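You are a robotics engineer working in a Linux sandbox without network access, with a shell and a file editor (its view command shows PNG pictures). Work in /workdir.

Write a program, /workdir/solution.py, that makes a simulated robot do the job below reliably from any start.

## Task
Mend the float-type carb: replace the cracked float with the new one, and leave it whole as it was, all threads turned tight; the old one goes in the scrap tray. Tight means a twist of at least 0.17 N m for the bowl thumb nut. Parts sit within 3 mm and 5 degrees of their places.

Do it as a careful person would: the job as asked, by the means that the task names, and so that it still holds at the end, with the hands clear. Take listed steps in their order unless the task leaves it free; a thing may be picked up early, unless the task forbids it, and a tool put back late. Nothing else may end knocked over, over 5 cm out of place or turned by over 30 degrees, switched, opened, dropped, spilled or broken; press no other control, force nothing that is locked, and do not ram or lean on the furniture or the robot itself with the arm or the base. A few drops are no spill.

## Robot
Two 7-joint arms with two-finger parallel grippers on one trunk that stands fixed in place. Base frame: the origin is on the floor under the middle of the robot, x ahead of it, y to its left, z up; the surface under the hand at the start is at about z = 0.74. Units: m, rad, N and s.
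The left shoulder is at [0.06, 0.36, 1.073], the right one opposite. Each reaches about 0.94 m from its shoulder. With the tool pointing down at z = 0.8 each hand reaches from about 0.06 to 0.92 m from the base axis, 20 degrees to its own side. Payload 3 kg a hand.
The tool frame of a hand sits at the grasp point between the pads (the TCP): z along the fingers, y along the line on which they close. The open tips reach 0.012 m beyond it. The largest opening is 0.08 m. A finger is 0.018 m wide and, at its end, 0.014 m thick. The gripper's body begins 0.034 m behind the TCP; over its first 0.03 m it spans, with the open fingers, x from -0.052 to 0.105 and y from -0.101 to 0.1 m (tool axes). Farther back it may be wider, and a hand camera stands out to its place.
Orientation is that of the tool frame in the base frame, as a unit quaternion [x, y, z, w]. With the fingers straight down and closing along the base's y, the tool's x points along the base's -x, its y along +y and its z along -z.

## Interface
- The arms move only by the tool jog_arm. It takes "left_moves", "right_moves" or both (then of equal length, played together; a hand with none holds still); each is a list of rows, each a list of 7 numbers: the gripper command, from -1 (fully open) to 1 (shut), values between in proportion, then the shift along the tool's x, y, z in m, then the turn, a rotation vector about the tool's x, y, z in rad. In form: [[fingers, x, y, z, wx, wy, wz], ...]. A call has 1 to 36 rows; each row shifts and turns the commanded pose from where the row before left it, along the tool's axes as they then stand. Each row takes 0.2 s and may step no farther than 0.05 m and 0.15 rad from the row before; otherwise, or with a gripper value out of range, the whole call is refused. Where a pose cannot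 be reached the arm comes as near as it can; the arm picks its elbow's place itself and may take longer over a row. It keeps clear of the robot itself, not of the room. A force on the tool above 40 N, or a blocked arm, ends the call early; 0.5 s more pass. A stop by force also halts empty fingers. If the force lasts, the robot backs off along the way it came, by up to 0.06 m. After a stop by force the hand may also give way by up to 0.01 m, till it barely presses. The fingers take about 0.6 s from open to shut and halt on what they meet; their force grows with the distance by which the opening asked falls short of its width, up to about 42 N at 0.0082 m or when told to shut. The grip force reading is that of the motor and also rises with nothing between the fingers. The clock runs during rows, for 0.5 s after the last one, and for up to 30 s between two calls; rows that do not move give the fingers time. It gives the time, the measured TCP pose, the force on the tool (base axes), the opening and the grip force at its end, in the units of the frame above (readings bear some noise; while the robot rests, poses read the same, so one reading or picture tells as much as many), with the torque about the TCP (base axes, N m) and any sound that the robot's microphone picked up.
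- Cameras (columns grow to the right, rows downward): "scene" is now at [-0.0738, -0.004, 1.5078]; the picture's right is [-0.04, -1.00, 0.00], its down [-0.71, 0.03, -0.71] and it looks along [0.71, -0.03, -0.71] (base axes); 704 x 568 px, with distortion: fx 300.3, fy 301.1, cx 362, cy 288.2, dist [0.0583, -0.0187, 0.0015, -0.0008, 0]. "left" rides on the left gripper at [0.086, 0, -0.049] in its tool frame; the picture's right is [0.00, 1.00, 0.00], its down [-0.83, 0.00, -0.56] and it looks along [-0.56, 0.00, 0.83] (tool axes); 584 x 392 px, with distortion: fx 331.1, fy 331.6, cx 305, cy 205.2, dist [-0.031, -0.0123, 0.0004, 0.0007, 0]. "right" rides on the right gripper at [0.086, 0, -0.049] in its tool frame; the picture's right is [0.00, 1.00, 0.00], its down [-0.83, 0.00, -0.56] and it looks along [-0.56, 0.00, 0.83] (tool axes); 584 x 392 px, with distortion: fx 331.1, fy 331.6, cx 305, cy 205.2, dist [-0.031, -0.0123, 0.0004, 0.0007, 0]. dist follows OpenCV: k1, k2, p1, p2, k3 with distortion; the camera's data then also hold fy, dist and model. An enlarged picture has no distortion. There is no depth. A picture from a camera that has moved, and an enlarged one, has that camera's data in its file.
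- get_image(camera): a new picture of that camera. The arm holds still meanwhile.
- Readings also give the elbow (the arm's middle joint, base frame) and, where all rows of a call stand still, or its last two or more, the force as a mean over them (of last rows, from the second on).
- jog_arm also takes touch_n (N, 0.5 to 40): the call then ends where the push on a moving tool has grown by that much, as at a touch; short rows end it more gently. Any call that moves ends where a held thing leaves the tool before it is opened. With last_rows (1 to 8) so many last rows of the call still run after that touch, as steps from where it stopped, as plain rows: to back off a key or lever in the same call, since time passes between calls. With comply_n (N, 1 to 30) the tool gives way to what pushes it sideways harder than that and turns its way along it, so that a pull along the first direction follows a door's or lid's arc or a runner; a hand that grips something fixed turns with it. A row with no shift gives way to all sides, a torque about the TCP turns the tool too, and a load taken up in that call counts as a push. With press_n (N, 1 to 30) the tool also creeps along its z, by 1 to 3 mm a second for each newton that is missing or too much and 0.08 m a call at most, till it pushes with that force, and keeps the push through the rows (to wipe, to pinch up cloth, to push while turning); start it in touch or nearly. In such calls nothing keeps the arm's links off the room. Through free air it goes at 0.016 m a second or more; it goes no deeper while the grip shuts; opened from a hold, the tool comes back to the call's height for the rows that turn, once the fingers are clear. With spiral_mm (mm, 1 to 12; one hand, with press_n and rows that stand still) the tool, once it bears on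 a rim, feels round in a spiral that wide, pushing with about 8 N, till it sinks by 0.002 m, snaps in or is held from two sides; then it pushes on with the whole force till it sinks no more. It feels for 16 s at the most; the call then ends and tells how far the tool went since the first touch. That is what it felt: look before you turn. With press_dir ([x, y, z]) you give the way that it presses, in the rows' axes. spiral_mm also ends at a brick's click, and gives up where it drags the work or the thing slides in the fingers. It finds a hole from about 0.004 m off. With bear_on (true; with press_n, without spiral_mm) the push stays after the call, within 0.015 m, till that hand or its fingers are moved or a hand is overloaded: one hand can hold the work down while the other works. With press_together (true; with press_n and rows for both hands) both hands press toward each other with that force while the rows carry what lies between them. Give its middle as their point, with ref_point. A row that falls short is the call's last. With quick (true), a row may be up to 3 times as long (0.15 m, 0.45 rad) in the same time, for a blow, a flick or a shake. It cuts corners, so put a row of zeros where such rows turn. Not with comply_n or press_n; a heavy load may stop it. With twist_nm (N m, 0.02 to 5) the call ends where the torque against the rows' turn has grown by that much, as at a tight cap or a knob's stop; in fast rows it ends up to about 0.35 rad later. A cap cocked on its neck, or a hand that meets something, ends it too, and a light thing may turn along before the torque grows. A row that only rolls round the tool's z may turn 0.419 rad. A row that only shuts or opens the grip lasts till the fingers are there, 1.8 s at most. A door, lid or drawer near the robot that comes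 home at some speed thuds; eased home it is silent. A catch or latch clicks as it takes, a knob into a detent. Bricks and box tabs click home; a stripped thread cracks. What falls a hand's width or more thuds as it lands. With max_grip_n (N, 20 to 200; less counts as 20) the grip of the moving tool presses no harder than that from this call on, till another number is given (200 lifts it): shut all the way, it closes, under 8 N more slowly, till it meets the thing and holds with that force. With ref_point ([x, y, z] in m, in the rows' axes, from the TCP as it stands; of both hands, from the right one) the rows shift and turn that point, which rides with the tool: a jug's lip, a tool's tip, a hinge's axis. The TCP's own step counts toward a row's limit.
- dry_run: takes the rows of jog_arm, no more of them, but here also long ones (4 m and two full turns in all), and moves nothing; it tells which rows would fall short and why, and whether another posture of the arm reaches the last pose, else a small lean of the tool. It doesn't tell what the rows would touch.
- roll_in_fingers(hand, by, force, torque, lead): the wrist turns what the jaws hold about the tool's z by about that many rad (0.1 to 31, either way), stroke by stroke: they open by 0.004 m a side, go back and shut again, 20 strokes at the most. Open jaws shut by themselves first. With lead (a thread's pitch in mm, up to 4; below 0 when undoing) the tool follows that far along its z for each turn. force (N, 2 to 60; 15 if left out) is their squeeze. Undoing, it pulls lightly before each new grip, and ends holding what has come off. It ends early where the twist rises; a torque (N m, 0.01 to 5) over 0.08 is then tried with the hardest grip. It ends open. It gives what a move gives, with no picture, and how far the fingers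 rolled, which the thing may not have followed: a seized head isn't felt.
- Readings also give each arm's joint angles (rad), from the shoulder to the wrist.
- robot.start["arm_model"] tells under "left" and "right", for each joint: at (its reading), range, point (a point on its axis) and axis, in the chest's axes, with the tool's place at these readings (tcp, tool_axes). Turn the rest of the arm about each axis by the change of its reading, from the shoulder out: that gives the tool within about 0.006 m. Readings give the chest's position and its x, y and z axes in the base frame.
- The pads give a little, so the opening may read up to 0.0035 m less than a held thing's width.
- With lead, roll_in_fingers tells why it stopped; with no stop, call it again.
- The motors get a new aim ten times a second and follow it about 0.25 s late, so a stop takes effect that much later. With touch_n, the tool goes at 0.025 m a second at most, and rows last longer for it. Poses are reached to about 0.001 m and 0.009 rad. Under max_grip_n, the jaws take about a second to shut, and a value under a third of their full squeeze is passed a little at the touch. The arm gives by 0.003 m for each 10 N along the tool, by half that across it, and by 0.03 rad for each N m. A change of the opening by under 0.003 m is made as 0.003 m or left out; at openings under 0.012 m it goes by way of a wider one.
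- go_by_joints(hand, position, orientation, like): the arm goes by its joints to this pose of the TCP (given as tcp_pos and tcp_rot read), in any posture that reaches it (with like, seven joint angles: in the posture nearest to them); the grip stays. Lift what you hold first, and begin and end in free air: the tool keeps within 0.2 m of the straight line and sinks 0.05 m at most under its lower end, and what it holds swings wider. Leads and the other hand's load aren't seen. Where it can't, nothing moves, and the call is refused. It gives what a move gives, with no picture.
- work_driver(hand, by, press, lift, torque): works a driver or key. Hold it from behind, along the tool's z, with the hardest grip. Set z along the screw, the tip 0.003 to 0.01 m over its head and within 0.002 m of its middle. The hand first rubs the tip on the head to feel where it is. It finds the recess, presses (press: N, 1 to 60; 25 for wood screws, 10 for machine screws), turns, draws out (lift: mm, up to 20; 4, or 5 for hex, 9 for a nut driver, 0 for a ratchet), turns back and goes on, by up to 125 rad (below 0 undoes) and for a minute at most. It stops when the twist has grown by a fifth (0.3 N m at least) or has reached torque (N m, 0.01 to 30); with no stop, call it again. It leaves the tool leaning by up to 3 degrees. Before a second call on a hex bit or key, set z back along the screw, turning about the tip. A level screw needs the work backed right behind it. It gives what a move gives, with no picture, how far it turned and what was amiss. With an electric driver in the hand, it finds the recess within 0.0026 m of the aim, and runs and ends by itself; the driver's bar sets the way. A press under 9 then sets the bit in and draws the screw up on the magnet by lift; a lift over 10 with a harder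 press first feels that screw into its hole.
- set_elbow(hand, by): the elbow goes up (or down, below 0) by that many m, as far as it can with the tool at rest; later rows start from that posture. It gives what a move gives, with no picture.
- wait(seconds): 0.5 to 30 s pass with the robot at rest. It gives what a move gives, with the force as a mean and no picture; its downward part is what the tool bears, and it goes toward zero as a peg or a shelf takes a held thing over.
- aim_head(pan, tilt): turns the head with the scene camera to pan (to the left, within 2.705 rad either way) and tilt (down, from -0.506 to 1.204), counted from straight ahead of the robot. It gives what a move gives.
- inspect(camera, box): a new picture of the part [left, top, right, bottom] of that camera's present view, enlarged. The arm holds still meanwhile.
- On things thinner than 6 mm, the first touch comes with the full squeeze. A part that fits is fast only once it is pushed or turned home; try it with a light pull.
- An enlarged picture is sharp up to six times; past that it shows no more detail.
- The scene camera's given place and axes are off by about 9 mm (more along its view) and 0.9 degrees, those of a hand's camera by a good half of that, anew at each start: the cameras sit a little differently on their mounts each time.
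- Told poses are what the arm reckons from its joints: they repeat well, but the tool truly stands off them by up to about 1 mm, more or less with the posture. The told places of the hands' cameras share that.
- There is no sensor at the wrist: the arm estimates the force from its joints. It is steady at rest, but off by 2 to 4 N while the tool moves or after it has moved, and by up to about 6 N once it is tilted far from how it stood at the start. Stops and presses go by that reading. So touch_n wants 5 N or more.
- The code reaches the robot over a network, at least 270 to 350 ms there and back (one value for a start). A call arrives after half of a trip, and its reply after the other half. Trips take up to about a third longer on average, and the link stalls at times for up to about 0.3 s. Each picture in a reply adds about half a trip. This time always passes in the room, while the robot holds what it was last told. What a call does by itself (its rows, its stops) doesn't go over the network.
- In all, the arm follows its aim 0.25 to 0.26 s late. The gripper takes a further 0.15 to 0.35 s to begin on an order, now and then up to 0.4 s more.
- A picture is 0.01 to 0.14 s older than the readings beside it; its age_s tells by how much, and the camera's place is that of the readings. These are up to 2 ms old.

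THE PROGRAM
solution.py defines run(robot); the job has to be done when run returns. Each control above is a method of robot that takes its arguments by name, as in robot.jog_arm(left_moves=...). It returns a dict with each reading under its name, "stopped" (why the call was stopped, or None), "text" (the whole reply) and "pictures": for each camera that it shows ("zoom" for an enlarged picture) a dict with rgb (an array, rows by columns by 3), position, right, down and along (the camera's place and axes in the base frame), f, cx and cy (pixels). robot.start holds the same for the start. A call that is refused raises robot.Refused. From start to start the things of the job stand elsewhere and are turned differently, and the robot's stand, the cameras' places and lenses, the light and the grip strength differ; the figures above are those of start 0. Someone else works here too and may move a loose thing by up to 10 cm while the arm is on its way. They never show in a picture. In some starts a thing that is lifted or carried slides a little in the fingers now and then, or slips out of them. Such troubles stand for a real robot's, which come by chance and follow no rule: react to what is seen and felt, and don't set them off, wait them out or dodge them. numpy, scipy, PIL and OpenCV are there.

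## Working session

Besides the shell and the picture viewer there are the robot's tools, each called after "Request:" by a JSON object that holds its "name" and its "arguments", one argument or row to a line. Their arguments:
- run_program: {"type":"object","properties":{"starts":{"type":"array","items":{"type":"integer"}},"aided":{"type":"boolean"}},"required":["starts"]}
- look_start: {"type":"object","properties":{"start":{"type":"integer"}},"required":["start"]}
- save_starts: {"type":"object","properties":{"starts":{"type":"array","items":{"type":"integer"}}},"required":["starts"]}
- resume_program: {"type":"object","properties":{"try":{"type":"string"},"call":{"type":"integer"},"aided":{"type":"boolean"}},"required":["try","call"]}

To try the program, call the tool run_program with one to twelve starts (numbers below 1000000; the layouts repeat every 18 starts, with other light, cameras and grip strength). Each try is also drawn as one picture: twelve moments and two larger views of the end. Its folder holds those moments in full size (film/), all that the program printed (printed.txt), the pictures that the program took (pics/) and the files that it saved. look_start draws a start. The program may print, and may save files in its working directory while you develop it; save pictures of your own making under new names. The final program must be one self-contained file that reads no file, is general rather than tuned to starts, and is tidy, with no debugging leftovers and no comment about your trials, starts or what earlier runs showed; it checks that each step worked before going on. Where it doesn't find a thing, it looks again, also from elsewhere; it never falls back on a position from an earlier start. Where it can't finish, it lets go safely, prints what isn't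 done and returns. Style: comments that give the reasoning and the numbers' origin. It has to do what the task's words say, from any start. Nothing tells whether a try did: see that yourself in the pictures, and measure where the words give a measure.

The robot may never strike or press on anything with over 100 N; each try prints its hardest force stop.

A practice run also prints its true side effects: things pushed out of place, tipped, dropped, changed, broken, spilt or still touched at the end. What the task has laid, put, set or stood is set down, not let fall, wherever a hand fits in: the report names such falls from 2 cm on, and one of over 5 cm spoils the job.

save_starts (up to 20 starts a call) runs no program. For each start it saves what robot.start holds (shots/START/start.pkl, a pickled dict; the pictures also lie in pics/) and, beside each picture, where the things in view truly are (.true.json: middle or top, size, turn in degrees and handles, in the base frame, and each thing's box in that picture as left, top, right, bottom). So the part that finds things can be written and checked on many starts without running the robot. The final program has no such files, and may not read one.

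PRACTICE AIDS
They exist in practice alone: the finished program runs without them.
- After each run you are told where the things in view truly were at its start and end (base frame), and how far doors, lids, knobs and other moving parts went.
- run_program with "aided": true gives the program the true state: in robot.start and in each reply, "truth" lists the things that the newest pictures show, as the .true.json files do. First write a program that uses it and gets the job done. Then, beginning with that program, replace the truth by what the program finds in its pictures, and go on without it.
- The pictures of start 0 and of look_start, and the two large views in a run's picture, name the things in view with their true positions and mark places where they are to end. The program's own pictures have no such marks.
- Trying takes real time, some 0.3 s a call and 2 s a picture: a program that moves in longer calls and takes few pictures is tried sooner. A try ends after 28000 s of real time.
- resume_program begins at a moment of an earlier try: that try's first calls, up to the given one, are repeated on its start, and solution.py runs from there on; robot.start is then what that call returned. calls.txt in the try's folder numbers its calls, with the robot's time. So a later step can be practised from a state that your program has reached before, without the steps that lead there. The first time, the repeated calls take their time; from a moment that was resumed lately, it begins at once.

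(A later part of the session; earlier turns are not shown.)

```bash
cd /workdir; ls; cat build.sh; wc dev/main.py; sed -n 1,400p dev/main.py
```

```text
build.sh
dev
hl.sh
lg.sh
lib.sh
mont.py
pics
pr.sh
rc.sh
runs
scen.sh
shots
solution.py
start0
#!/bin/bash
cat dev/main.py dev/debug.py > solution.py; python -c "import ast;ast.parse(open('solution.py').read())"
 1422  7692 65572 dev/main.py
"""Replaces the cracked float of a float-type carb."""
from contextlib import suppress
from dataclasses import dataclass
from itertools import chain, cycle, islice, product
from typing import Callable, Optional

import cv2
import numpy as np
from scipy.optimize import least_squares
from scipy.spatial import KDTree
from scipy.spatial.transform import Rotation as Rot

MM = 0.001
UP = np.array([0.0, 0.0, 1.0])
DOWN = Rot.from_quat([0, 1, 0, 0])

TIP = 0.0123
TRAVEL = 0.16
TILTS = (-0.5, 0.87)
STUD_TIP = 0.108
THREAD_START = 0.1065
PITCH = 0.001
KEY_TOP = 0.078
PLATE = (-0.042, 0.046, 0.060, 0.006)
TRAY_SIDE, TRAY_RIM, TRAY_FLOOR = 0.098, 0.028, 0.004


class Stuck(Exception):
    """A step that cannot be finished."""


class Dropped(Exception):
    """The held part has left the fingers."""


def ramp(value, zero, one):
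    return np.clip((value - zero) / (one - zero), 0, 1)


def wrap(angle):
    return (angle + np.pi) % (2 * np.pi) - np.pi


def about_z(angle):
    return Rot.from_rotvec(np.multiply.outer(angle, UP))


def leaning(direction, angle):
    """The turn that leans the vertical by an angle toward a direction."""
    return Rot.from_rotvec(angle * np.array([-np.sin(direction), np.cos(direction), 0]))


def frame_of(axis):
    return leaning(np.arctan2(axis[1], axis[0]), np.arccos(np.clip(axis[2], -1, 1)))


def orientation(yaw, tilt=0.0):
    return about_z(yaw) * DOWN * Rot.from_rotvec([0, tilt, 0])


def at(xy, z):
    xy = np.asarray(xy, float)[..., :2]
    return np.concatenate([xy, np.full(xy.shape[:-1] + (1,), z)], -1)


def apart(a, b):
    return np.linalg.norm(np.asarray(a)[..., :2] - np.asarray(b)[..., :2], axis=-1)


def grid(centre, half, step):
    a = np.arange(-half, half + step / 2, step)
    return np.stack(np.meshgrid(centre[0] + a, centre[1] + a, indexing='ij'), -1)


def circle(radius, count=36):
    a = np.linspace(0, 2 * np.pi, count, endpoint=False)
    return radius * np.c_[np.cos(a), np.sin(a), 0 * a]


def polyline(corners, step):
    """Points along a chain of straight edges, and the edges' directions there."""
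    points, tangents = [], []
    for a, b in zip(np.array(corners[:-1], float), np.array(corners[1:], float)):
        length = np.linalg.norm(b - a)
        points.append(np.linspace(a, b, int(length / step) + 2))
        tangents.append(np.tile((b - a) / length, (len(points[-1]), 1)))
    return np.concatenate(points), np.concatenate(tangents)


def rectangle(x0, x1, half_y, z):
    return [(x0, -half_y, z), (x1, -half_y, z), (x1, half_y, z), (x0, half_y, z), (x0, -half_y, z)]


# ---------------------------------------------------------------- the parts

def is_white(light, red, yellow):
    return ramp(red + yellow, -0.08, -0.22) * ramp(red, 0.1, 0.0)


def is_red(light, red, yellow):
    return ramp(red, 0.25, 0.45) * ramp(yellow - red, 0.0, -0.3)


def is_brass(light, red, yellow):
    return ramp(yellow, 0.15, 0.35) * ramp(red, 0.6, 0.45)


def is_shiny_brass(light, red, yellow):
    return np.maximum(is_brass(light, red, yellow), ramp(light, 0.2, 0.4) * ramp(yellow - red, -0.05, 0.05))


def is_brown(light, red, yellow):
    return ramp(red, 0.03, 0.1) * ramp(red, 0.4, 0.3) * ramp(yellow - red, 0.15, 0.08)


SMOOTH, SHARP, FAINT = 0, 1, 2


@dataclass(eq=False)
class Part:
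    name: str
    profile: np.ndarray
    rings: tuple
    colour: Callable
    reversible: bool
    width: float
    grip: float
    seat: float
    guided: float
    pos: Optional[np.ndarray] = None
    notch: float = 0.0
    disturbed: bool = False

    def __post_init__(self):
        self.axis = UP
        self.profile = np.array(self.profile) * [MM, MM, 1]
        self.rings = np.array(self.rings) * MM
        self.radius, self.height = self.profile[:, :2].max(0)
        self.band = self.profile[self.profile[:, 0] == self.radius, 1]
        self.waist = self.band.mean()

    @property
    def upright(self):
        return self.axis is UP

    @property
    def middle(self):
        return self.pos + self.waist * self.axis

    @property
    def base(self):
        """The place under the middle, as low as the part reaches."""
        return self.middle - self.depth(self.axis) * UP

    def depth(self, axis):
        """How far the part reaches below its middle when its axis points that way."""
        r, z, _ = self.profile.T
        return (r * np.hypot(*axis[:2]) - (z - self.waist) * axis[2]).max()

    def outline(self, eye):
        """Points and directions of the edges that an eye sees; all in the part's own frame."""
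        run = np.diff(self.profile[:, :2], axis=0)
        normals = np.r_[[[0, 0]], run[:, ::-1] * [1, -1], [[0, 0]]]
        edges = []
        for i, (r, z, kind) in enumerate(self.profile):
            out = circle(1, max(40, int(2 * np.pi * r / (1.2 * MM))))
            ring = r * out + z * UP
            a, b = (((eye - ring) * (n[0] * out + n[1] * UP)).sum(1) > 0 for n in normals[i:i + 2])
            seen = ((a | b) if kind == SHARP else (a ^ b)) & (kind != FAINT)
            edges.append((ring[seen], np.cross(UP, out[seen])))
        for (r, low, _), (out, up) in zip(self.profile, run):
            if out == 0 and up > 3 * MM:
                flank, along = polyline([(r, 0, low), (r, 0, low + up)], 1.2 * MM)
                aside = np.arccos(min(r / (np.hypot(*eye[:2]) + 1e-9), 1))
                edges += [(about_z(np.arctan2(eye[1], eye[0]) + a).apply(flank), along) for a in (-aside, aside)]
        points, tangents = map(np.concatenate, zip(*edges))
        rays = eye - points
        share = (np.linspace(*(self.band + [0.5 * MM, -0.5 * MM]), 5)[:, None] - points[:, 2]) / (rays[:, 2] + 1e-9)
        hidden = ((share > 0) & (apart(points + share[..., None] * rays, [0, 0]) < self.radius - 0.5 * MM)).any(0)
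        return points[~hidden], tangents[~hidden]


def make_parts():
    nut = Part('thumb nut', [(3.3, 0, SHARP), (6.3, 0, SHARP), (6.3, 5, FAINT), (12.1, 5, SHARP), (12.1, 14, SHARP),
                             (3.3, 14, SHARP)],
               ((12.1, 14), (3.3, 14)), is_shiny_brass, False, 0.0232, 0.0135, 0.100, STUD_TIP)
    washer = Part('fibre washer', [(3.3, 0, SHARP), (9.8, 0, SHARP), (9.8, 4, SHARP), (3.3, 4, SHARP)],
                  ((9.8, 4), (3.3, 4)), is_red, True, 0.0187, TIP, 0.0965, STUD_TIP)
    bowl = Part('float bowl', [(23.7, 0, SHARP), (26.7, 0, SHARP), (26.7, 32.1, SMOOTH), (26.2, 33.8, SMOOTH),
                               (25, 35, SMOOTH), (23.3, 35.5, SMOOTH), (6, 35.5, FAINT), (6, 38, FAINT),
                               (3.7, 38, SHARP)],
                ((26.4, 33), (3.7, 38)), is_shiny_brass, False, 0.0529, 0.030, 0.058, STUD_TIP - 0.035)
    old, new = (Part(name, [(7, 1.7, SHARP), (8.7, 0, FAINT), (18.3, 0, SMOOTH), (20, 1.7, SMOOTH), (20, 17.3, SMOOTH),
                            (18.3, 19, SMOOTH), (8.7, 19, FAINT), (7, 17.3, SHARP)],
                     ((19.5, 18), (7, 17.3)), colour, True, 0.0387, 0.020, 0.062, 0.095)
                for name, colour in (('cracked float', is_brown), ('new float', is_white)))
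    return nut, washer, bowl, old, new


# ---------------------------------------------------------------- seeing

class View:
    """A picture with the geometry of its camera."""

    def __init__(self, picture, tool=Rot.identity(), mount=np.zeros(6), wood=None):
        self.picture, self.tool, self.wood = picture, tool, wood
        self.image = picture['rgb'].astype(np.float32)
        self.focal = np.array([picture['f'], picture.get('fy', picture['f'])])
        self.remount(mount)

    def remount(self, mount):
        """Corrects the told camera pose by a shift and a turn, both in the tool's axes."""
        told = np.array([self.picture[key] for key in ('right', 'down', 'along')]).T
        self.eye = self.picture['position'] + self.tool.apply(mount[:3])
        self.axes = Rot.from_rotvec(self.tool.apply(mount[3:])).as_matrix() @ told

    def local(self, points):
        return (points - self.eye) @ self.axes

    def scale(self, point):
        """Pixels per metre at a point."""
        return self.focal[0] / max(self.local(point)[2], 0.03)

    def project(self, points):
        local = self.local(points)
        x, y = (np.clip(local[..., i] / np.maximum(local[..., 2], MM), -1.6, 1.6) for i in (0, 1))
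        k1, k2, p1, p2, k3 = self.picture.get('dist', [0] * 5)
        rr = x * x + y * y
        k = 1 + rr * (k1 + rr * (k2 + rr * k3))
        bent = np.stack([x * k + 2 * p1 * x * y + p2 * (rr + 2 * x * x),
                         y * k + 2 * p2 * x * y + p1 * (rr + 2 * y * y)], -1)
        return bent * self.focal + [self.picture['cx'], self.picture['cy']]

    def inside(self, pixels, margin=2):
        return ((pixels > margin) & (pixels < np.array(self.image.shape[1::-1]) - 1 - margin)).all(-1)

    def sample(self, pixels, image=None):
        return cv2.remap(self.image if image is None else image, pixels.astype(np.float32), None,
                         cv2.INTER_LINEAR, borderMode=cv2.BORDER_REPLICATE)

    def normals(self, points, tangents):
        """The pixels of edge points, and the edges' normals in the picture."""
        pixels = self.project(points)
        along = self.project(points + 0.1 * MM * tangents) - pixels
        return pixels, along[:, ::-1] * [-1, 1] / (np.linalg.norm(along, axis=1, keepdims=True) + 1e-9)

    def learn_wood(self, around):
        pixels = self.project(at(grid(around, 0.25, 0.005), around[2]))
        self.wood = np.median(np.log(self.sample(pixels) + 8)[self.inside(pixels)], axis=0)

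    def colours(self, points):
        """Lightness, redness and yellowness at a 2-D array of points, against those of the bench."""
        r, g, b = np.moveaxis(np.log(self.sample(self.project(points)) + 8) - self.wood, -1, 0)
        return (r + g + b) / 3, r - g, g - b


def ring_mean(field, inner, outer, step):
    """The mean of a map over a ring round each of its cells."""
    reach = np.linalg.norm(grid((0, 0), int(outer / step) * step, step), axis=-1)
    kernel = (reach >= inner) & (reach <= outer)
    return cv2.filter2D(field.astype(np.float32), -1, kernel / kernel.sum(), borderType=cv2.BORDER_CONSTANT)


def edge_field(image, blur, seen=True):
    """The picture's edges as complex numbers: length up to 1, angle twice that of the edge's normal."""
    first, second = np.gradient(cv2.GaussianBlur(image, (0, 0), blur), axis=(0, 1))
    power = (first ** 2 + second ** 2).sum(-1)
    return ((first + 1j * second) ** 2).sum(-1) / (power + 4 * np.median(power[seen]) + 1) * seen


def ring_match(view, cells, z, radius, step):
    """For each cell of a level grid: how well the picture's edges run along a circle round it (up to 1)."""
    pixels = view.project(at(cells, z))
    seen = view.inside(pixels)
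    if not seen.any():
        return np.zeros(seen.shape)
    edge = edge_field(view.sample(pixels), 1.0, seen)
    offset = grid((0, 0), int(radius / step) + 2, 1) @ [1, 1j]
    kernel = np.maximum(0, 1 - abs(abs(offset) - radius / step))
    kernel = kernel / kernel.sum() * np.exp(2j * np.angle(offset))
    return sum(cv2.filter2D(f(edge).astype(np.float32), -1, f(kernel), borderType=cv2.BORDER_CONSTANT)
               for f in (np.real, np.imag))


def peaks(score, cells, count, spacing):
    score = score.copy()
    for _ in range(count):
        best = np.unravel_index(score.argmax(), score.shape)
        yield score[best], cells[best]
        score[apart(cells, cells[best]) < spacing] = -1


@dataclass
class Sighting:
    pos: np.ndarray
    axis: np.ndarray
    edges: float
    hole: float
    colour: float


def fit(view, part, pos, spread, axis=UP):
    """Draws the part's outline onto the picture's edges."""
    frame, waist = frame_of(axis), part.waist * UP
    points, tangents = part.outline(frame.inv().apply(view.eye - pos))
    tangents, middle = frame.apply(tangents), pos + part.waist * axis
    unit = max(1.0, 0.45 * MM * view.scale(middle))
    image = cv2.GaussianBlur(view.image, (0, 0), 0.7 * unit)
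    prior = np.array(spread, float) ** -2

    def placed(pose, local):
        return middle + pose[:3] + (frame * Rot.from_rotvec([*pose[3:], 0])).apply(local - waist)

    pose, row = np.zeros(5), np.arange(len(points))
    for window in (3.0, 2.0, 1.5, 1.5):
        pixels, normals = view.normals(placed(pose, points), tangents)
        slope = np.stack([((view.project(placed(pose + 1e-5 * e, points)) - pixels) * normals).sum(1) / (1e-5 * unit)
                          for e in np.eye(5)], 1)
        steps = np.arange(-window - 1, window + 1.1, 0.5)
        strips = view.sample(pixels[:, None] + unit * steps[:, None] * normals[:, None], image)
        edge = np.linalg.norm(np.gradient(strips, 0.5, axis=1), axis=2)
        inner = edge[:, 1:-1]
        merit = (inner >= edge[:, :-2]) * (inner > edge[:, 2:]) * np.sqrt(inner) \
            * np.exp(-0.5 * (steps[1:-1] / window) ** 2)
        best = merit.argmax(1) + 1
        before, peak, after = (edge[row, best + i] for i in (-1, 0, 1))
        offset = steps[best] + 0.25 * (before - after) / np.minimum(before - 2 * peak + after, -1e-6)
        seen = view.inside(pixels)
        trust = seen * (merit.max(1) > 0) * peak ** 2 / (peak ** 2 + 9)
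        change = np.zeros(5)
        for tolerance in np.geomspace(window, 0.7, 6):
            weight = trust / (1 + ((offset - slope @ change) / tolerance) ** 2) ** 2 / 9
            change = np.linalg.solve(slope.T @ (weight[:, None] * slope) + np.diag(prior),
                                     slope.T @ (weight * offset) - prior * pose)
        pose = pose + change
    close = np.exp(-(offset - slope @ change) ** 4)
    found, along = pixels + unit * offset[:, None] * normals, unit * normals[:, ::-1] * [-1, 1]
    ahead, behind = view.sample(np.stack([found + 0.5 * along, found - 0.5 * along]), image)
    askew = ((ahead - behind) ** 2).sum(1)
    parallel = np.maximum(peak ** 2 - askew, 0) / (peak ** 2 + askew + 1e-6)
    face = placed(pose, circle(0.7 * part.radius) + waist + 0.8 * axis[2] * (part.band[1] * UP - waist))
    shown = view.inside(view.project(face))
    colour = (part.colour(*view.colours(face[None]))[0] * shown).sum() / max(shown.sum(), 1)
    match = trust * close * parallel
    edges = match.sum() / max(seen.sum(), len(seen) / 2)
    hole = match[apart(points, [0, 0]) < part.profile[-1, 0] + 0.1 * MM]
    foot = placed(pose, np.zeros(3))
    return Sighting(foot, placed(pose, UP) - foot, edges, hole.mean() if len(hole) > 30 else edges, colour)


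FIXED = 1e-5
STANDING = (3 * MM, 3 * MM, FIXED, FIXED, FIXED)
UPRIGHT = (3 * MM, 3 * MM, 3 * MM, FIXED, FIXED)
ON_STUD = (0.4 * MM, 0.4 * MM, MM, 0.03, 0.03)
LOOSE = (3 * MM, 3 * MM, 2 * MM, 0.1, 0.1)
AXES = [leaning(direction, np.radians(degrees)).apply(UP)
        for degrees, count in ((0, 1), (18, 6), (40, 12), (65, 18), (90, 24), (115, 18), (140, 12), (162, 6), (180, 1))
        for direction in np.linspace(0, 2 * np.pi, count, endpoint=False)]


def best_of(sightings, least=0.55, hole_weight=0.0):
    return max((s for s in sightings if s.edges > least and s.colour > np.interp(s.edges, [0.6, 0.72], [0.4, 0.1])),
               key=lambda s: s.edges + hole_weight * (s.hole - s.edges), default=None)


def guesses(view, part, around, radius, allowed):
    """The likeliest places for the foot of an upright part within a radius of a place."""
    cells = grid(around, radius + part.radius, MM)
    score = np.mean([ring_match(view, cells, around[2] + height, r, MM) for r, height in part.rings], 0)
    score *= (apart(cells, around) <= radius) & allowed(cells)
    return [at(xy, around[2]) for value, xy in peaks(score, cells, 8, 0.005) if value > 0.25]


def patches(view, part, around, radius, allowed):
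    """Places with a patch of the part's colour and size, the likeliest first."""
    step = part.radius / 8
    cells = grid(around, radius, step)
    points = at(cells, around[2] + part.waist)
    colour = part.colour(*view.colours(points)) * view.inside(view.project(points))
    score = (ring_mean(colour, 0, 0.8 * part.radius, step) * allowed(cells)
             * (1 - ring_mean(colour, 1.4 * part.radius, 1.9 * part.radius, step)) ** 2)
    return [at(xy, around[2]) for value, xy in peaks(score, cells, 4, 2 * part.radius) if value > 0.3]


def locate(view, part, poses, radius, spread):
    """The part in one of these poses (foot and axis), shifted sideways by up to a radius."""
    field = edge_field(view.image, max(0.7, 0.6 * MM * view.scale(poses[0][0])))
    field = np.dstack([field.real, field.imag]).astype(np.float32)
    shifts = at(grid((0, 0), radius, MM), 0).reshape(-1, 3)
    found = []
    for pos, axis in poses:
        frame, middle = frame_of(axis), pos + part.waist * axis
        points, tangents = part.outline(frame.inv().apply(view.eye - pos))
        pixels, normals = view.normals(pos + frame.apply(points), frame.apply(tangents))
        doubled = (normals @ [1j, 1]) ** 2
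        samples = view.sample(pixels + (view.project(middle + shifts) - view.project(middle))[:, None], field)
        score = (samples[..., 0] @ doubled.real + samples[..., 1] @ doubled.imag) / len(pixels)
        found += [(value, pos + shift, axis) for value, shift in peaks(score, shifts, 3, 0.003)]
    sightings = [fit(view, part, pos, spread, axis) for _, pos, axis in sorted(found, key=lambda f: -f[0])[:10]]
    if spread is not LOOSE:
```

```bash
cd /workdir; sed -n 400,900p dev/main.py
```

```text
    if spread is not LOOSE:
        return best_of(sightings, 0.45)
    sightings += [fit(view, part, s.pos + part.height * s.axis, spread, -s.axis) for s in sightings]
    return best_of((fit(view, part, s.pos, spread, s.axis) for s in sightings), 0.45, hole_weight=0.4)


def resting_poses(part, place):
    """The poses in which a part may lie with its lowest point at a place."""
    return [(place + part.depth(axis) * UP - part.waist * axis, axis)
            for axis in AXES if axis[2] > -0.1 or not part.reversible]


def crossing(eyes, points):
    """Where the lines of sight to two points meet, and by how much they miss each other."""
    rays = np.subtract(points, eyes)
    lengths = np.linalg.lstsq(rays.T * [1, -1], eyes[1] - eyes[0], rcond=None)[0]
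    a, b = eyes + rays * lengths[:, None]
    return (a + b) / 2, np.linalg.norm(a - b)


def notch_direction(view, part, pos):
    """The direction in which a float's notch points."""
    points, tangents = polyline(rectangle(0.0133, 0.019, 0.0048, 0.0173)[2:] + [(0.019, -0.0048, 0.0173)], MM)
    image = cv2.GaussianBlur(view.image, (0, 0), max(0.8, 0.3 * MM * view.scale(pos)))

    def match(angle):
        turn = about_z(angle)
        pixels, normals = view.normals(pos + turn.apply(points), turn.apply(tangents))
        ahead, behind = view.sample(np.stack([pixels + normals, pixels - normals]), image)
        return (np.sqrt(np.linalg.norm(ahead - behind, axis=1)) * view.inside(pixels)).mean()

    return max(np.radians(np.arange(0, 360, 0.5)), key=match)


def plate_direction(view, carb):
    """The direction of the carb's front: the turn at which the black plate's borders run straight."""
    corners, offsets = rectangle(*PLATE), np.arange(-6, 6.1, 0.5)[:, None, None] * MM

    def match(angle):
        score = 0.0
        for border in zip(corners, corners[1:]):
            points, tangents = (about_z(angle).apply(a) for a in polyline(border, 2 * MM))
            light = view.colours(carb + points + offsets * np.cross(tangents, UP))[0]
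            score += np.clip(light[2:] - light[:-2], 0, 0.6).mean(1).max()
        return score

    return max(np.radians(np.arange(90, 270, 0.5)), key=match)


def find_carbs(view, around, half):
    """Places that look like the carb, best first: a brass bowl over a black plate amid bare wood."""
    step = 0.002
    cells = grid(around, half + 0.1, step)
    light, red, yellow = view.colours(at(cells, around[2]))
    seen = view.inside(view.project(at(cells, around[2])))
    plate = ramp(light, -0.4, -0.7) * ramp(red, 0.25, 0.1) * seen
    wood = ramp(abs(red), 0.15, 0.08) * ramp(abs(yellow), 0.25, 0.15) * ramp(light, -0.7, -0.4) * seen
    bowl = is_brass(*view.colours(at(cells, around[2] + 0.08)))
    score = (ring_mean(plate, 0.03, 0.055, step) * ring_mean(wood, 0.08, 0.1, step)
             * ring_mean(bowl, 0, 0.025, step) * (apart(cells, around) < half))
    return [at(xy, around[2]) for value, xy in peaks(score, cells, 3, 0.08) if value > 0.03]


def find_tray(view, around, half):
    """Middle and turn of the red square tray that is nearest to a place."""
    step = 0.002
    cells = grid(around, half, step)
    rim = at(cells, around[2] + TRAY_RIM)
    seen = view.inside(view.project(rim))
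    red = ((is_red(*view.colours(rim)) > 0.5) & seen).astype(np.uint8)
    red = cv2.morphologyEx(red, cv2.MORPH_OPEN, np.ones((2, 2)))
    found = []
    for contour in cv2.findContours(red, cv2.RETR_EXTERNAL, cv2.CHAIN_APPROX_NONE)[0]:
        corners = cells[contour[:, 0, 1], contour[:, 0, 0]].astype(np.float32)
        middle, sides, degrees = cv2.minAreaRect(corners)
        if 0.085 < min(sides) and max(sides) < 0.14 and cv2.contourArea(corners) > 0.6 * TRAY_SIDE ** 2:
            found.append((at(middle, around[2]), np.radians(degrees)))
    return min(found, key=lambda tray: apart(tray[0], around), default=None)


def bare_room(view, cells, z, step):
    """For each cell: how far bare bench reaches round it."""
    points = at(cells, z)
    light, red, yellow = (cv2.GaussianBlur(c, (0, 0), 1.0) for c in view.colours(points))
    bare = ((np.hypot(*np.gradient(light)) < 0.05) & (abs(red) < 0.15) & (abs(yellow) < 0.25) & (light > -0.8)
            & view.inside(view.project(points)))
    return cv2.distanceTransform(np.pad(bare, 1).astype(np.uint8), cv2.DIST_L2, 5)[1:-1, 1:-1] * step


def stereo(a, b, table):
    """Points that stand above the bench, from two pictures taken side by side."""
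    base = np.linalg.norm(b.eye - a.eye)
    right = (b.eye - a.eye) / base
    down = np.cross(a.axes[:, 2], right)
    down /= np.linalg.norm(down)
    focal = a.focal[0]
    u, v = np.meshgrid(np.arange(-430, 300) / focal, np.arange(-205, 190) / focal)
    rays = u[..., None] * right + v[..., None] * down + np.cross(right, down)
    pixels = a.project(a.eye + rays)
    pair = a.sample(pixels).astype(np.uint8), b.sample(b.project(b.eye + rays)).astype(np.uint8)
    matcher = cv2.StereoSGBM_create(16, 112, 7, P1=1200, P2=4800, disp12MaxDiff=1, uniquenessRatio=10,
                                    speckleWindowSize=120, speckleRange=2, mode=cv2.STEREO_SGBM_MODE_HH)
    shift = matcher.compute(*pair) / 16
    points = a.eye + rays * (focal * base / np.maximum(shift, 1))[..., None]

    def detail(image):
        return cv2.blur(abs(cv2.GaussianBlur(image, (0, 0), 1.2) - cv2.GaussianBlur(image, (0, 0), 5)).mean(2), (7, 7))

    own = a.sample(pixels)
    on_bench = a.eye + rays * ((table - a.eye[2]) / rays[..., 2:])
    matched, as_bench = (detail(own - b.sample(b.project(places))) for places in (points, on_bench))
    as_finger = detail(own - b.sample(pixels))
    valid = (shift > 16) & a.inside(pixels) & b.inside(b.project(points))
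    counts, levels = np.histogram(points[valid, 2] - table, np.arange(-0.02, 0.021, 0.002))
    points = points[valid & (matched < 0.6 * detail(own)) & (np.minimum(as_bench, as_finger) > 1.5 * matched + 0.8)]
    points[:, 2] -= levels[counts.argmax()] + 0.001
    points = points[(points[:, 2] > table + 0.012) & (points[:, 2] < table + 0.2)]
    boxes, counts = np.unique(np.round(points / 0.006), axis=0, return_counts=True)
    points = boxes[counts >= 6] * 0.006
    return points[KDTree(points).query_ball_point(points, 0.013, return_length=True) >= 4]


# ---------------------------------------------------------------- moving

def clearance(points, pos, rot, opening):
    """The least distance from the points to the hand, on its way in along the fingers."""
    x, y, z = rot.inv().apply(points[apart(points, pos) < 0.25] - pos).T
    jaw = opening / 2
    boxes = ((-0.009, 0.009, jaw + 0.015, TIP), (-0.012, 0.012, jaw + 0.027, -0.004),
             (-0.028, 0.028, 0.102, -0.034), (-0.052, 0, 0.016, -0.043),
             (0.072, 0.108, 0.014, -0.048), (0, 0.108, 0.014, -0.066), (-0.05, 0.05, 0.05, -0.11))
    least = 1.0
    for x0, x1, half_y, front in boxes:
        gap = np.stack([np.maximum(x0 - x, x - x1), abs(y) - half_y, z - front])
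        distance = np.linalg.norm(np.maximum(gap, 0), axis=0) + np.minimum(gap.max(0), 0)
        least = distance.min(initial=least)
    return least


def finger_depth(tilt):
    """How far a finger's lowest corner lies under the TCP."""
    return TIP * np.cos(tilt) + 0.009 * abs(np.sin(tilt))


def grasp_point(part, yaw, tilt):
    if part.upright:
        return part.pos + (part.grip - TIP + finger_depth(tilt)) * UP
    pos = part.middle - 0.007 * orientation(yaw, tilt).apply(UP)
    return at(pos, max(pos[2], part.base[2] + finger_depth(tilt) + MM))


def best_release(part, axis):
    """For a part held with that axis: the quarter turns off upright at which it can be set down, and the tilt."""
    upright = np.arctan2(axis[0], -axis[2])
    for quarters in (0, 1, -1, 2):
        for flip in (0, np.pi)[:1 + part.reversible]:
            wanted = wrap(upright + flip + quarters * np.pi / 2)
            if TILTS[0] - 0.25 < wanted < TILTS[1] + 0.25:
                return abs(quarters), round(np.clip(wanted, *TILTS), 3)


class Hand:
    """One arm with its gripper and camera."""

    def __init__(self, robot, name):
        self.robot, self.name = robot, name
        self.side = 1 if name == 'left' else -1
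        self.reading = start = robot.start
        self.shoulder = np.add(start['chest position'], start['arm_model'][name]['point'][0])
        self.yaws = sorted((1.0 * self.side, -3.8 * self.side))
        self.aim = (self.yaw, 0.0)
        self.fingers, self.load = -1.0, None
        self.mount, self.calibrated, self.wood = np.zeros(6), False, None
        self.asides = cycle((0.0, 0.45, -0.45))
        self.lens = dict(start['pictures'][name])
        self.lens['position'] = self.lens['position'] - self.pos
        self.lens_rot = self.rot

    @property
    def pos(self):
        return np.array(self.reading[self.name + '_tcp_pos'])

    @property
    def rot(self):
        return Rot.from_quat(self.reading[self.name + '_tcp_rot'])

    @property
    def yaw(self):
        x, y, _ = self.rot.apply([0, 1, 0])
        middle = np.mean(self.yaws)
        return middle + wrap(np.arctan2(-x, y) - middle)

    @property
    def width(self):
        return self.reading[self.name + '_gripper_width']

    @property
    def joints(self):
        return self.reading[self.name + '_joint angles']

    def within_turn(self, yaw):
        """The same direction as a yaw that the wrist can take, or None."""
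        yaw = np.mean(self.yaws) + wrap(yaw - np.mean(self.yaws))
        return yaw if self.yaws[0] - 0.3 <= yaw <= self.yaws[1] + 0.3 else None

    def reaches(self, pos, rot=DOWN):
        axis = rot.apply(UP)
        wrist = pos - 0.207 * axis - self.shoulder
        along = wrist @ axis
        return np.hypot(along, np.linalg.norm(wrist - along * axis) - 0.088) < 0.712

    def nearest(self, pos):
        pos = np.array(pos)
        while not self.reaches(pos) and apart(pos, self.shoulder) > 0.5:
            pos[:2] += 0.005 * (self.shoulder - pos)[:2] / apart(pos, self.shoulder)
        return pos

    def call(self, tool, **arguments):
        self.reading = getattr(self.robot, tool)(**arguments)
        if self.load and not self.holds(self.load):
            self.load = None
            raise Dropped
        return self.reading

    def moves(self, rows):
        return {self.name + '_moves': [[self.fingers, *map(float, row)] for row in rows]}

    def play(self, rows, **options):
        """Plays rows of shift and turn; False if they were stopped."""
        return not any(self.call('jog_arm', **self.moves(rows[first:first + 36]), **options)['stopped']
                       for first in range(0, len(rows), 36))

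    def route(self, pos, yaw, tilt, pace=0.04, turn=0.145):
        """The rows that lead straight to a pose."""
        swing = yaw - self.yaw
        upright = about_z(-self.yaw) * self.rot
        lean = (upright.inv() * orientation(0.0, tilt)).as_rotvec()
        way = pos - self.pos
        way[abs(way) < 0.5 * MM] = 0
        lean[abs(lean) < 0.007] = 0
        swing *= abs(swing) > 0.007
        count = int(max(np.linalg.norm(way) / pace, (abs(swing) + np.linalg.norm(lean)) / turn)) + 1
        share = np.linspace(0, 1, count + 1)
        rots = about_z(self.yaw + share * swing) * upright * Rot.from_rotvec(np.outer(share, lean))
        back = rots[:-1].inv()
        return np.c_[back.apply(way / count), (back * rots[1:]).as_rotvec()]

    def can_go(self, pos, yaw, tilt):
        return 'fall short' not in self.robot.dry_run(**self.moves(self.route(pos, yaw, tilt, 0.08, 0.3)))['text']

    def go(self, pos, yaw=None, tilt=0.0, pace=0.04, **options):
        if yaw is not None:
            self.aim = (yaw, tilt)
        return self.play(self.route(pos, *self.aim, pace), **options)

    def feel_to(self, pos):
        """Goes there unless something is in the way."""
        for _ in range(2):
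            if self.go(pos, touch_n=8) or np.linalg.norm(self.pos - pos) < MM:
                return True
        return False

    def touch_down(self, depth, force=6):
        return not self.go(self.pos - depth * UP, pace=1.2 * MM, touch_n=force)

    def settle(self, pos):
        back = self.rot.inv()
        for _ in range(6):
            error = pos - self.pos
            off = abs(error) > 0.3 * MM
            if not off.any():
                break
            self.play(np.c_[back.apply([3 * MM * off, (0.7 * error - 3 * MM) * off]), np.zeros((2, 3))])

    def rise(self, z):
        if self.pos[2] < z - 0.003:
            self.go(at(self.pos, z))

    def unwind(self):
        self.call('go_by_joints', hand=self.name, position=self.pos.tolist(), orientation=self.rot.as_quat().tolist(),
                  like=self.robot.start[self.name + '_joint angles'])

    def set_opening(self, opening):
        self.fingers = float(np.clip(1 - opening / 0.04, -1, 1))

    def jaws(self, opening, **options):
        self.load = None
        self.set_opening(opening)
        self.play(np.zeros((2, 6)), **options)

    def holds(self, part):
        return abs(self.width - part.width) < 0.002

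    def roll(self, angle, pitch=0.0, pace=0.4, **options):
        """Turns clockwise about the fingers' axis, following a thread of that pitch."""
        count = int(np.ceil(abs(angle) / pace - 1e-6)) or 1
        done = self.play([[0, 0, pitch * angle / count / (2 * np.pi), 0, 0, angle / count]] * count, **options)
        self.aim = (self.yaw, 0.0)
        return done

    def look(self, point=None, half=None):
        """The camera's whole picture, or an enlarged square round a point."""
        if point is None:
            picture = self.robot.get_image(camera=self.name)['pictures'][self.name]
        else:
            turn = self.rot * self.lens_rot.inv()
            lens = {**self.lens, **{key: turn.apply(self.lens[key]) for key in ('position', 'right', 'down', 'along')}}
            lens['position'] = lens['position'] + self.pos
            whole = View(lens, self.rot, self.mount)
            size = np.array(whole.image.shape[1::-1])
            reach = np.clip(half * whole.scale(point), 50, 130) * np.array([size[0] / size[1], 1])
            middle = np.clip(whole.project(point), reach, size - reach)
            box = [int(v) for v in (*(middle - reach), *(middle + reach))]
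            picture = self.robot.inspect(camera=self.name, box=box)['pictures']['zoom']
        return View(picture, self.rot, self.mount, self.wood)


# ---------------------------------------------------------------- the job

@dataclass
class Hold:
    """How a part sits in the fingers."""
    middle: np.ndarray
    axis: np.ndarray
    notch: float


CALIBRATION = ((0, 0, 0, 0.1), (0.5, 0, 0, 0.1), (1, 0, 0, 0.13), (1, 0.05, 0.05, 0.035), (1, 0.05, -0.05, 0.035),
               (1, 0, 0, 0.024), (0.5, 0, 0, 0.024), (0, 0, 0, 0.024))


def solve_mount(sights, top):
    """The camera's true mount, and the true place of a point seen from several poses."""
    def misfit(x):
        errors = [x[:3] / 0.008, x[3:6] / 0.01]
        for view, seen in sights:
            view.remount(x[:6])
            due = view.local(at(x[6:], top[2]))
            errors.append([*(due[:2] - seen[:2] * due[2] / seen[2]) / (0.15 * MM), (due[2] - seen[2]) / (0.03 * due[2])])
        return np.concatenate(errors)

    result = least_squares(misfit, np.r_[np.zeros(6), top[:2]], x_scale=MM, loss='soft_l1')
    return result.x[:6], at(result.x[6:], top[2]), abs(result.fun[6:]).max()


class Job:
    def __init__(self, robot):
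        self.robot = robot
        self.hands = [Hand(robot, 'right'), Hand(robot, 'left')]
        self.parts = self.nut, self.washer, self.bowl, self.old, self.new = make_parts()
        self.table = 0.74
        self.hand = self.worker = self.carb = self.facing = self.tray = self.hold = None
        self.surveys, self.tried, self.missed, self.tight = [], [], [], False

    # ------------------------------------------------ getting about

    def travel(self, pos, yaw=0.0, tilt=0.0):
        hand, level = self.hand, self.table + TRAVEL
        if abs(hand.joints[0]) > 2.2:
            self.rest(hand)
            hand.unwind()
        hand.rise(level)
        if pos[2] < level - 0.003 and apart(hand.pos, pos) > 0.003:
            hand.go(at(pos, level), yaw, tilt)
        if not hand.go(pos, yaw, tilt):
            raise Stuck('the arm was blocked on its way')

    def rest(self, hand):
        hand.rise(self.table + TRAVEL + 0.1)
        hand.go(np.array([0.42, 0.46 * hand.side, self.table + 0.34]), 0.0)

    def use(self, hand):
        if hand is not self.hand:
            if self.hand:
                self.rest(self.hand)
            self.hand = hand
        return hand

    def look_from(self, pos, yaw=0.0):
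        hand = self.hand
        self.travel(hand.nearest(pos), hand.within_turn(yaw))
        view = hand.look()
        if hand.wood is None:
            view.learn_wood(at(pos, self.table))
            hand.wood = view.wood
        return view

    def on_carb(self, part):
        return part.pos is not None and apart(part.pos, self.carb) < 0.008

    def from_tray(self, pos):
        """The distance from the tray's middle, measured square to its walls."""
        middle, turn = self.tray
        return abs(about_z(-turn).apply(pos - middle)[:2]).max()

    def in_tray(self, pos):
        return self.from_tray(pos) < TRAY_SIDE / 2 - 0.008

    def floor(self, pos):
        x, y, _ = about_z(-self.facing).apply(pos - self.carb)
        on_plate = PLATE[0] < x < PLATE[1] and abs(y) < PLATE[2]
        return self.table + (PLATE[3] if on_plate else TRAY_FLOOR if self.in_tray(pos) else 0)

    def seat(self, part):
        return self.carb + part.seat * UP

    # ------------------------------------------------ learning the place

    def find_carb(self):
        for hand in self.hands:
            self.rest(hand)
        front = np.array([0.62, 0.0, self.table])
        for pan in (0.0, 0.4, -0.4):
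            self.robot.aim_head(pan=pan, tilt=0.85)
            view = View(self.robot.inspect(camera='scene', box=[182, 150, 542, 440])['pictures']['zoom'])
            view.learn_wood(front)
            tray = find_tray(view, front, 0.45)
            for guess in find_carbs(view, front, 0.35):
                self.use(min(self.hands, key=lambda hand: max(apart(hand.shoulder, guess), 0.785)
                             + 0.001 * apart(hand.shoulder, tray[0] if tray else guess)))
                for near in find_carbs(self.look_from(guess + [-0.06, 0, 0.26]), guess, 0.08)[:1]:
                    self.nut.pos = near + self.nut.seat * UP
                    sights = self.calibrate(self.nut)
                    if sights:
                        self.worker, self.tray = self.hand, tray
                        return sights
        raise Stuck('the carb was not found')

    def calibrate(self, part):
        hand, sights = self.hand, []
        length = part.height * part.axis
        top = part.pos + length
        hand.set_opening(0.08)
        aside = next(hand.asides)
        for done, (half_turns, *offset) in enumerate(CALIBRATION):
            yaw = hand.side * (aside - np.pi * half_turns)
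            pos = top - orientation(yaw).apply(offset)
            pos[2] = max(pos[2], self.table + 0.135)
            hand.go(hand.nearest(pos), yaw)
            view = hand.look(top, 0.045 if len(sights) < 3 else part.radius + 0.015)
            poses = [(top - length + z * MM * UP, part.axis) for z in range(-18, 19, 6)]
            sighting = locate(view, part, poses, 0.035, UPRIGHT)
            if sighting:
                sights.append((view, view.local(sighting.pos + length)))
                hand.mount, top, worst = solve_mount(sights, top)
            elif done - len(sights) >= 2:
                break
        hand.calibrated = len(sights) >= len(CALIBRATION) - 2 and worst < 5
        if not hand.calibrated:
            hand.mount = np.zeros(6)
            return None
        part.pos = top - length
        return sights

    def measure_carb(self):
        sights, hand, nut = self.find_carb(), self.hand, self.nut
        hand.jaws(0)
        hand.go(nut.pos + (nut.height + TIP + 0.007) * UP)
        if not hand.touch_down(0.025):
            raise Stuck('the thumb nut was not felt where it was seen')
        hand.mount, top, _ = solve_mount(sights, at(nut.pos, hand.pos[2] - TIP))
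        self.table = top[2] - nut.height - nut.seat
        self.carb = at(top, self.table)
        for part in (nut, self.washer, self.bowl, self.old):
            part.pos = self.seat(part)
        hand.set_opening(0.08)
        view = self.look_from(self.carb + [-0.02, 0, 0.24])
        self.facing = plate_direction(view, self.carb)

    def over(self, place):
        """The nearest point to a place at travelling height that is clear of the tall things round the work."""
        return self.hand.nearest(at(self.carb[:2] + np.clip((place - self.carb)[:2], [-0.35, -0.36], [0.04, 0.36]),
                                    self.table + TRAVEL))

    def viewpoints(self, last):
        """Places to look from, the likeliest first."""
        if last is not None:
            yield self.over(last), 0.0
            yield self.over(last) + [-0.12, 0, 0.1], 0.0
        for x, y, yaw in ((-0.1, 0, 0), (-0.06, 0.16, 0), (-0.06, -0.16, 0), (-0.03, 0, np.pi),
                          (-0.28, 0.15, 0), (-0.28, -0.15, 0), (-0.15, 0.36, 0), (-0.15, -0.36, 0)):
            yield self.carb + [x, y, 0.26], yaw

    def find_tray(self):
        for pos, yaw in self.viewpoints(self.tray[0] if self.tray else None):
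            for _ in range(2):
                tray = find_tray(self.look_from(pos + [-0.02, 0, 0.02], yaw), at(pos, self.table), 0.3)
                if tray is None:
                    break
                self.tray = tray
                pos, yaw = self.over(tray[0]), 0.0
                if apart(self.hand.pos, pos) < 0.05:
                    return
        raise Stuck('the scrap tray was not found')

    def spot_on_stud(self, part, aside):
        """Whether the part is on the stud, and how high."""
        hand = self.use(self.worker)
        self.travel(self.carb + TRAVEL * UP, hand.within_turn(self.facing + aside * hand.side))
        view = hand.look(self.seat(part) + part.height * UP, part.radius + 0.02)
        sighting = best_of((fit(view, part, self.carb + z * UP, ON_STUD)
```

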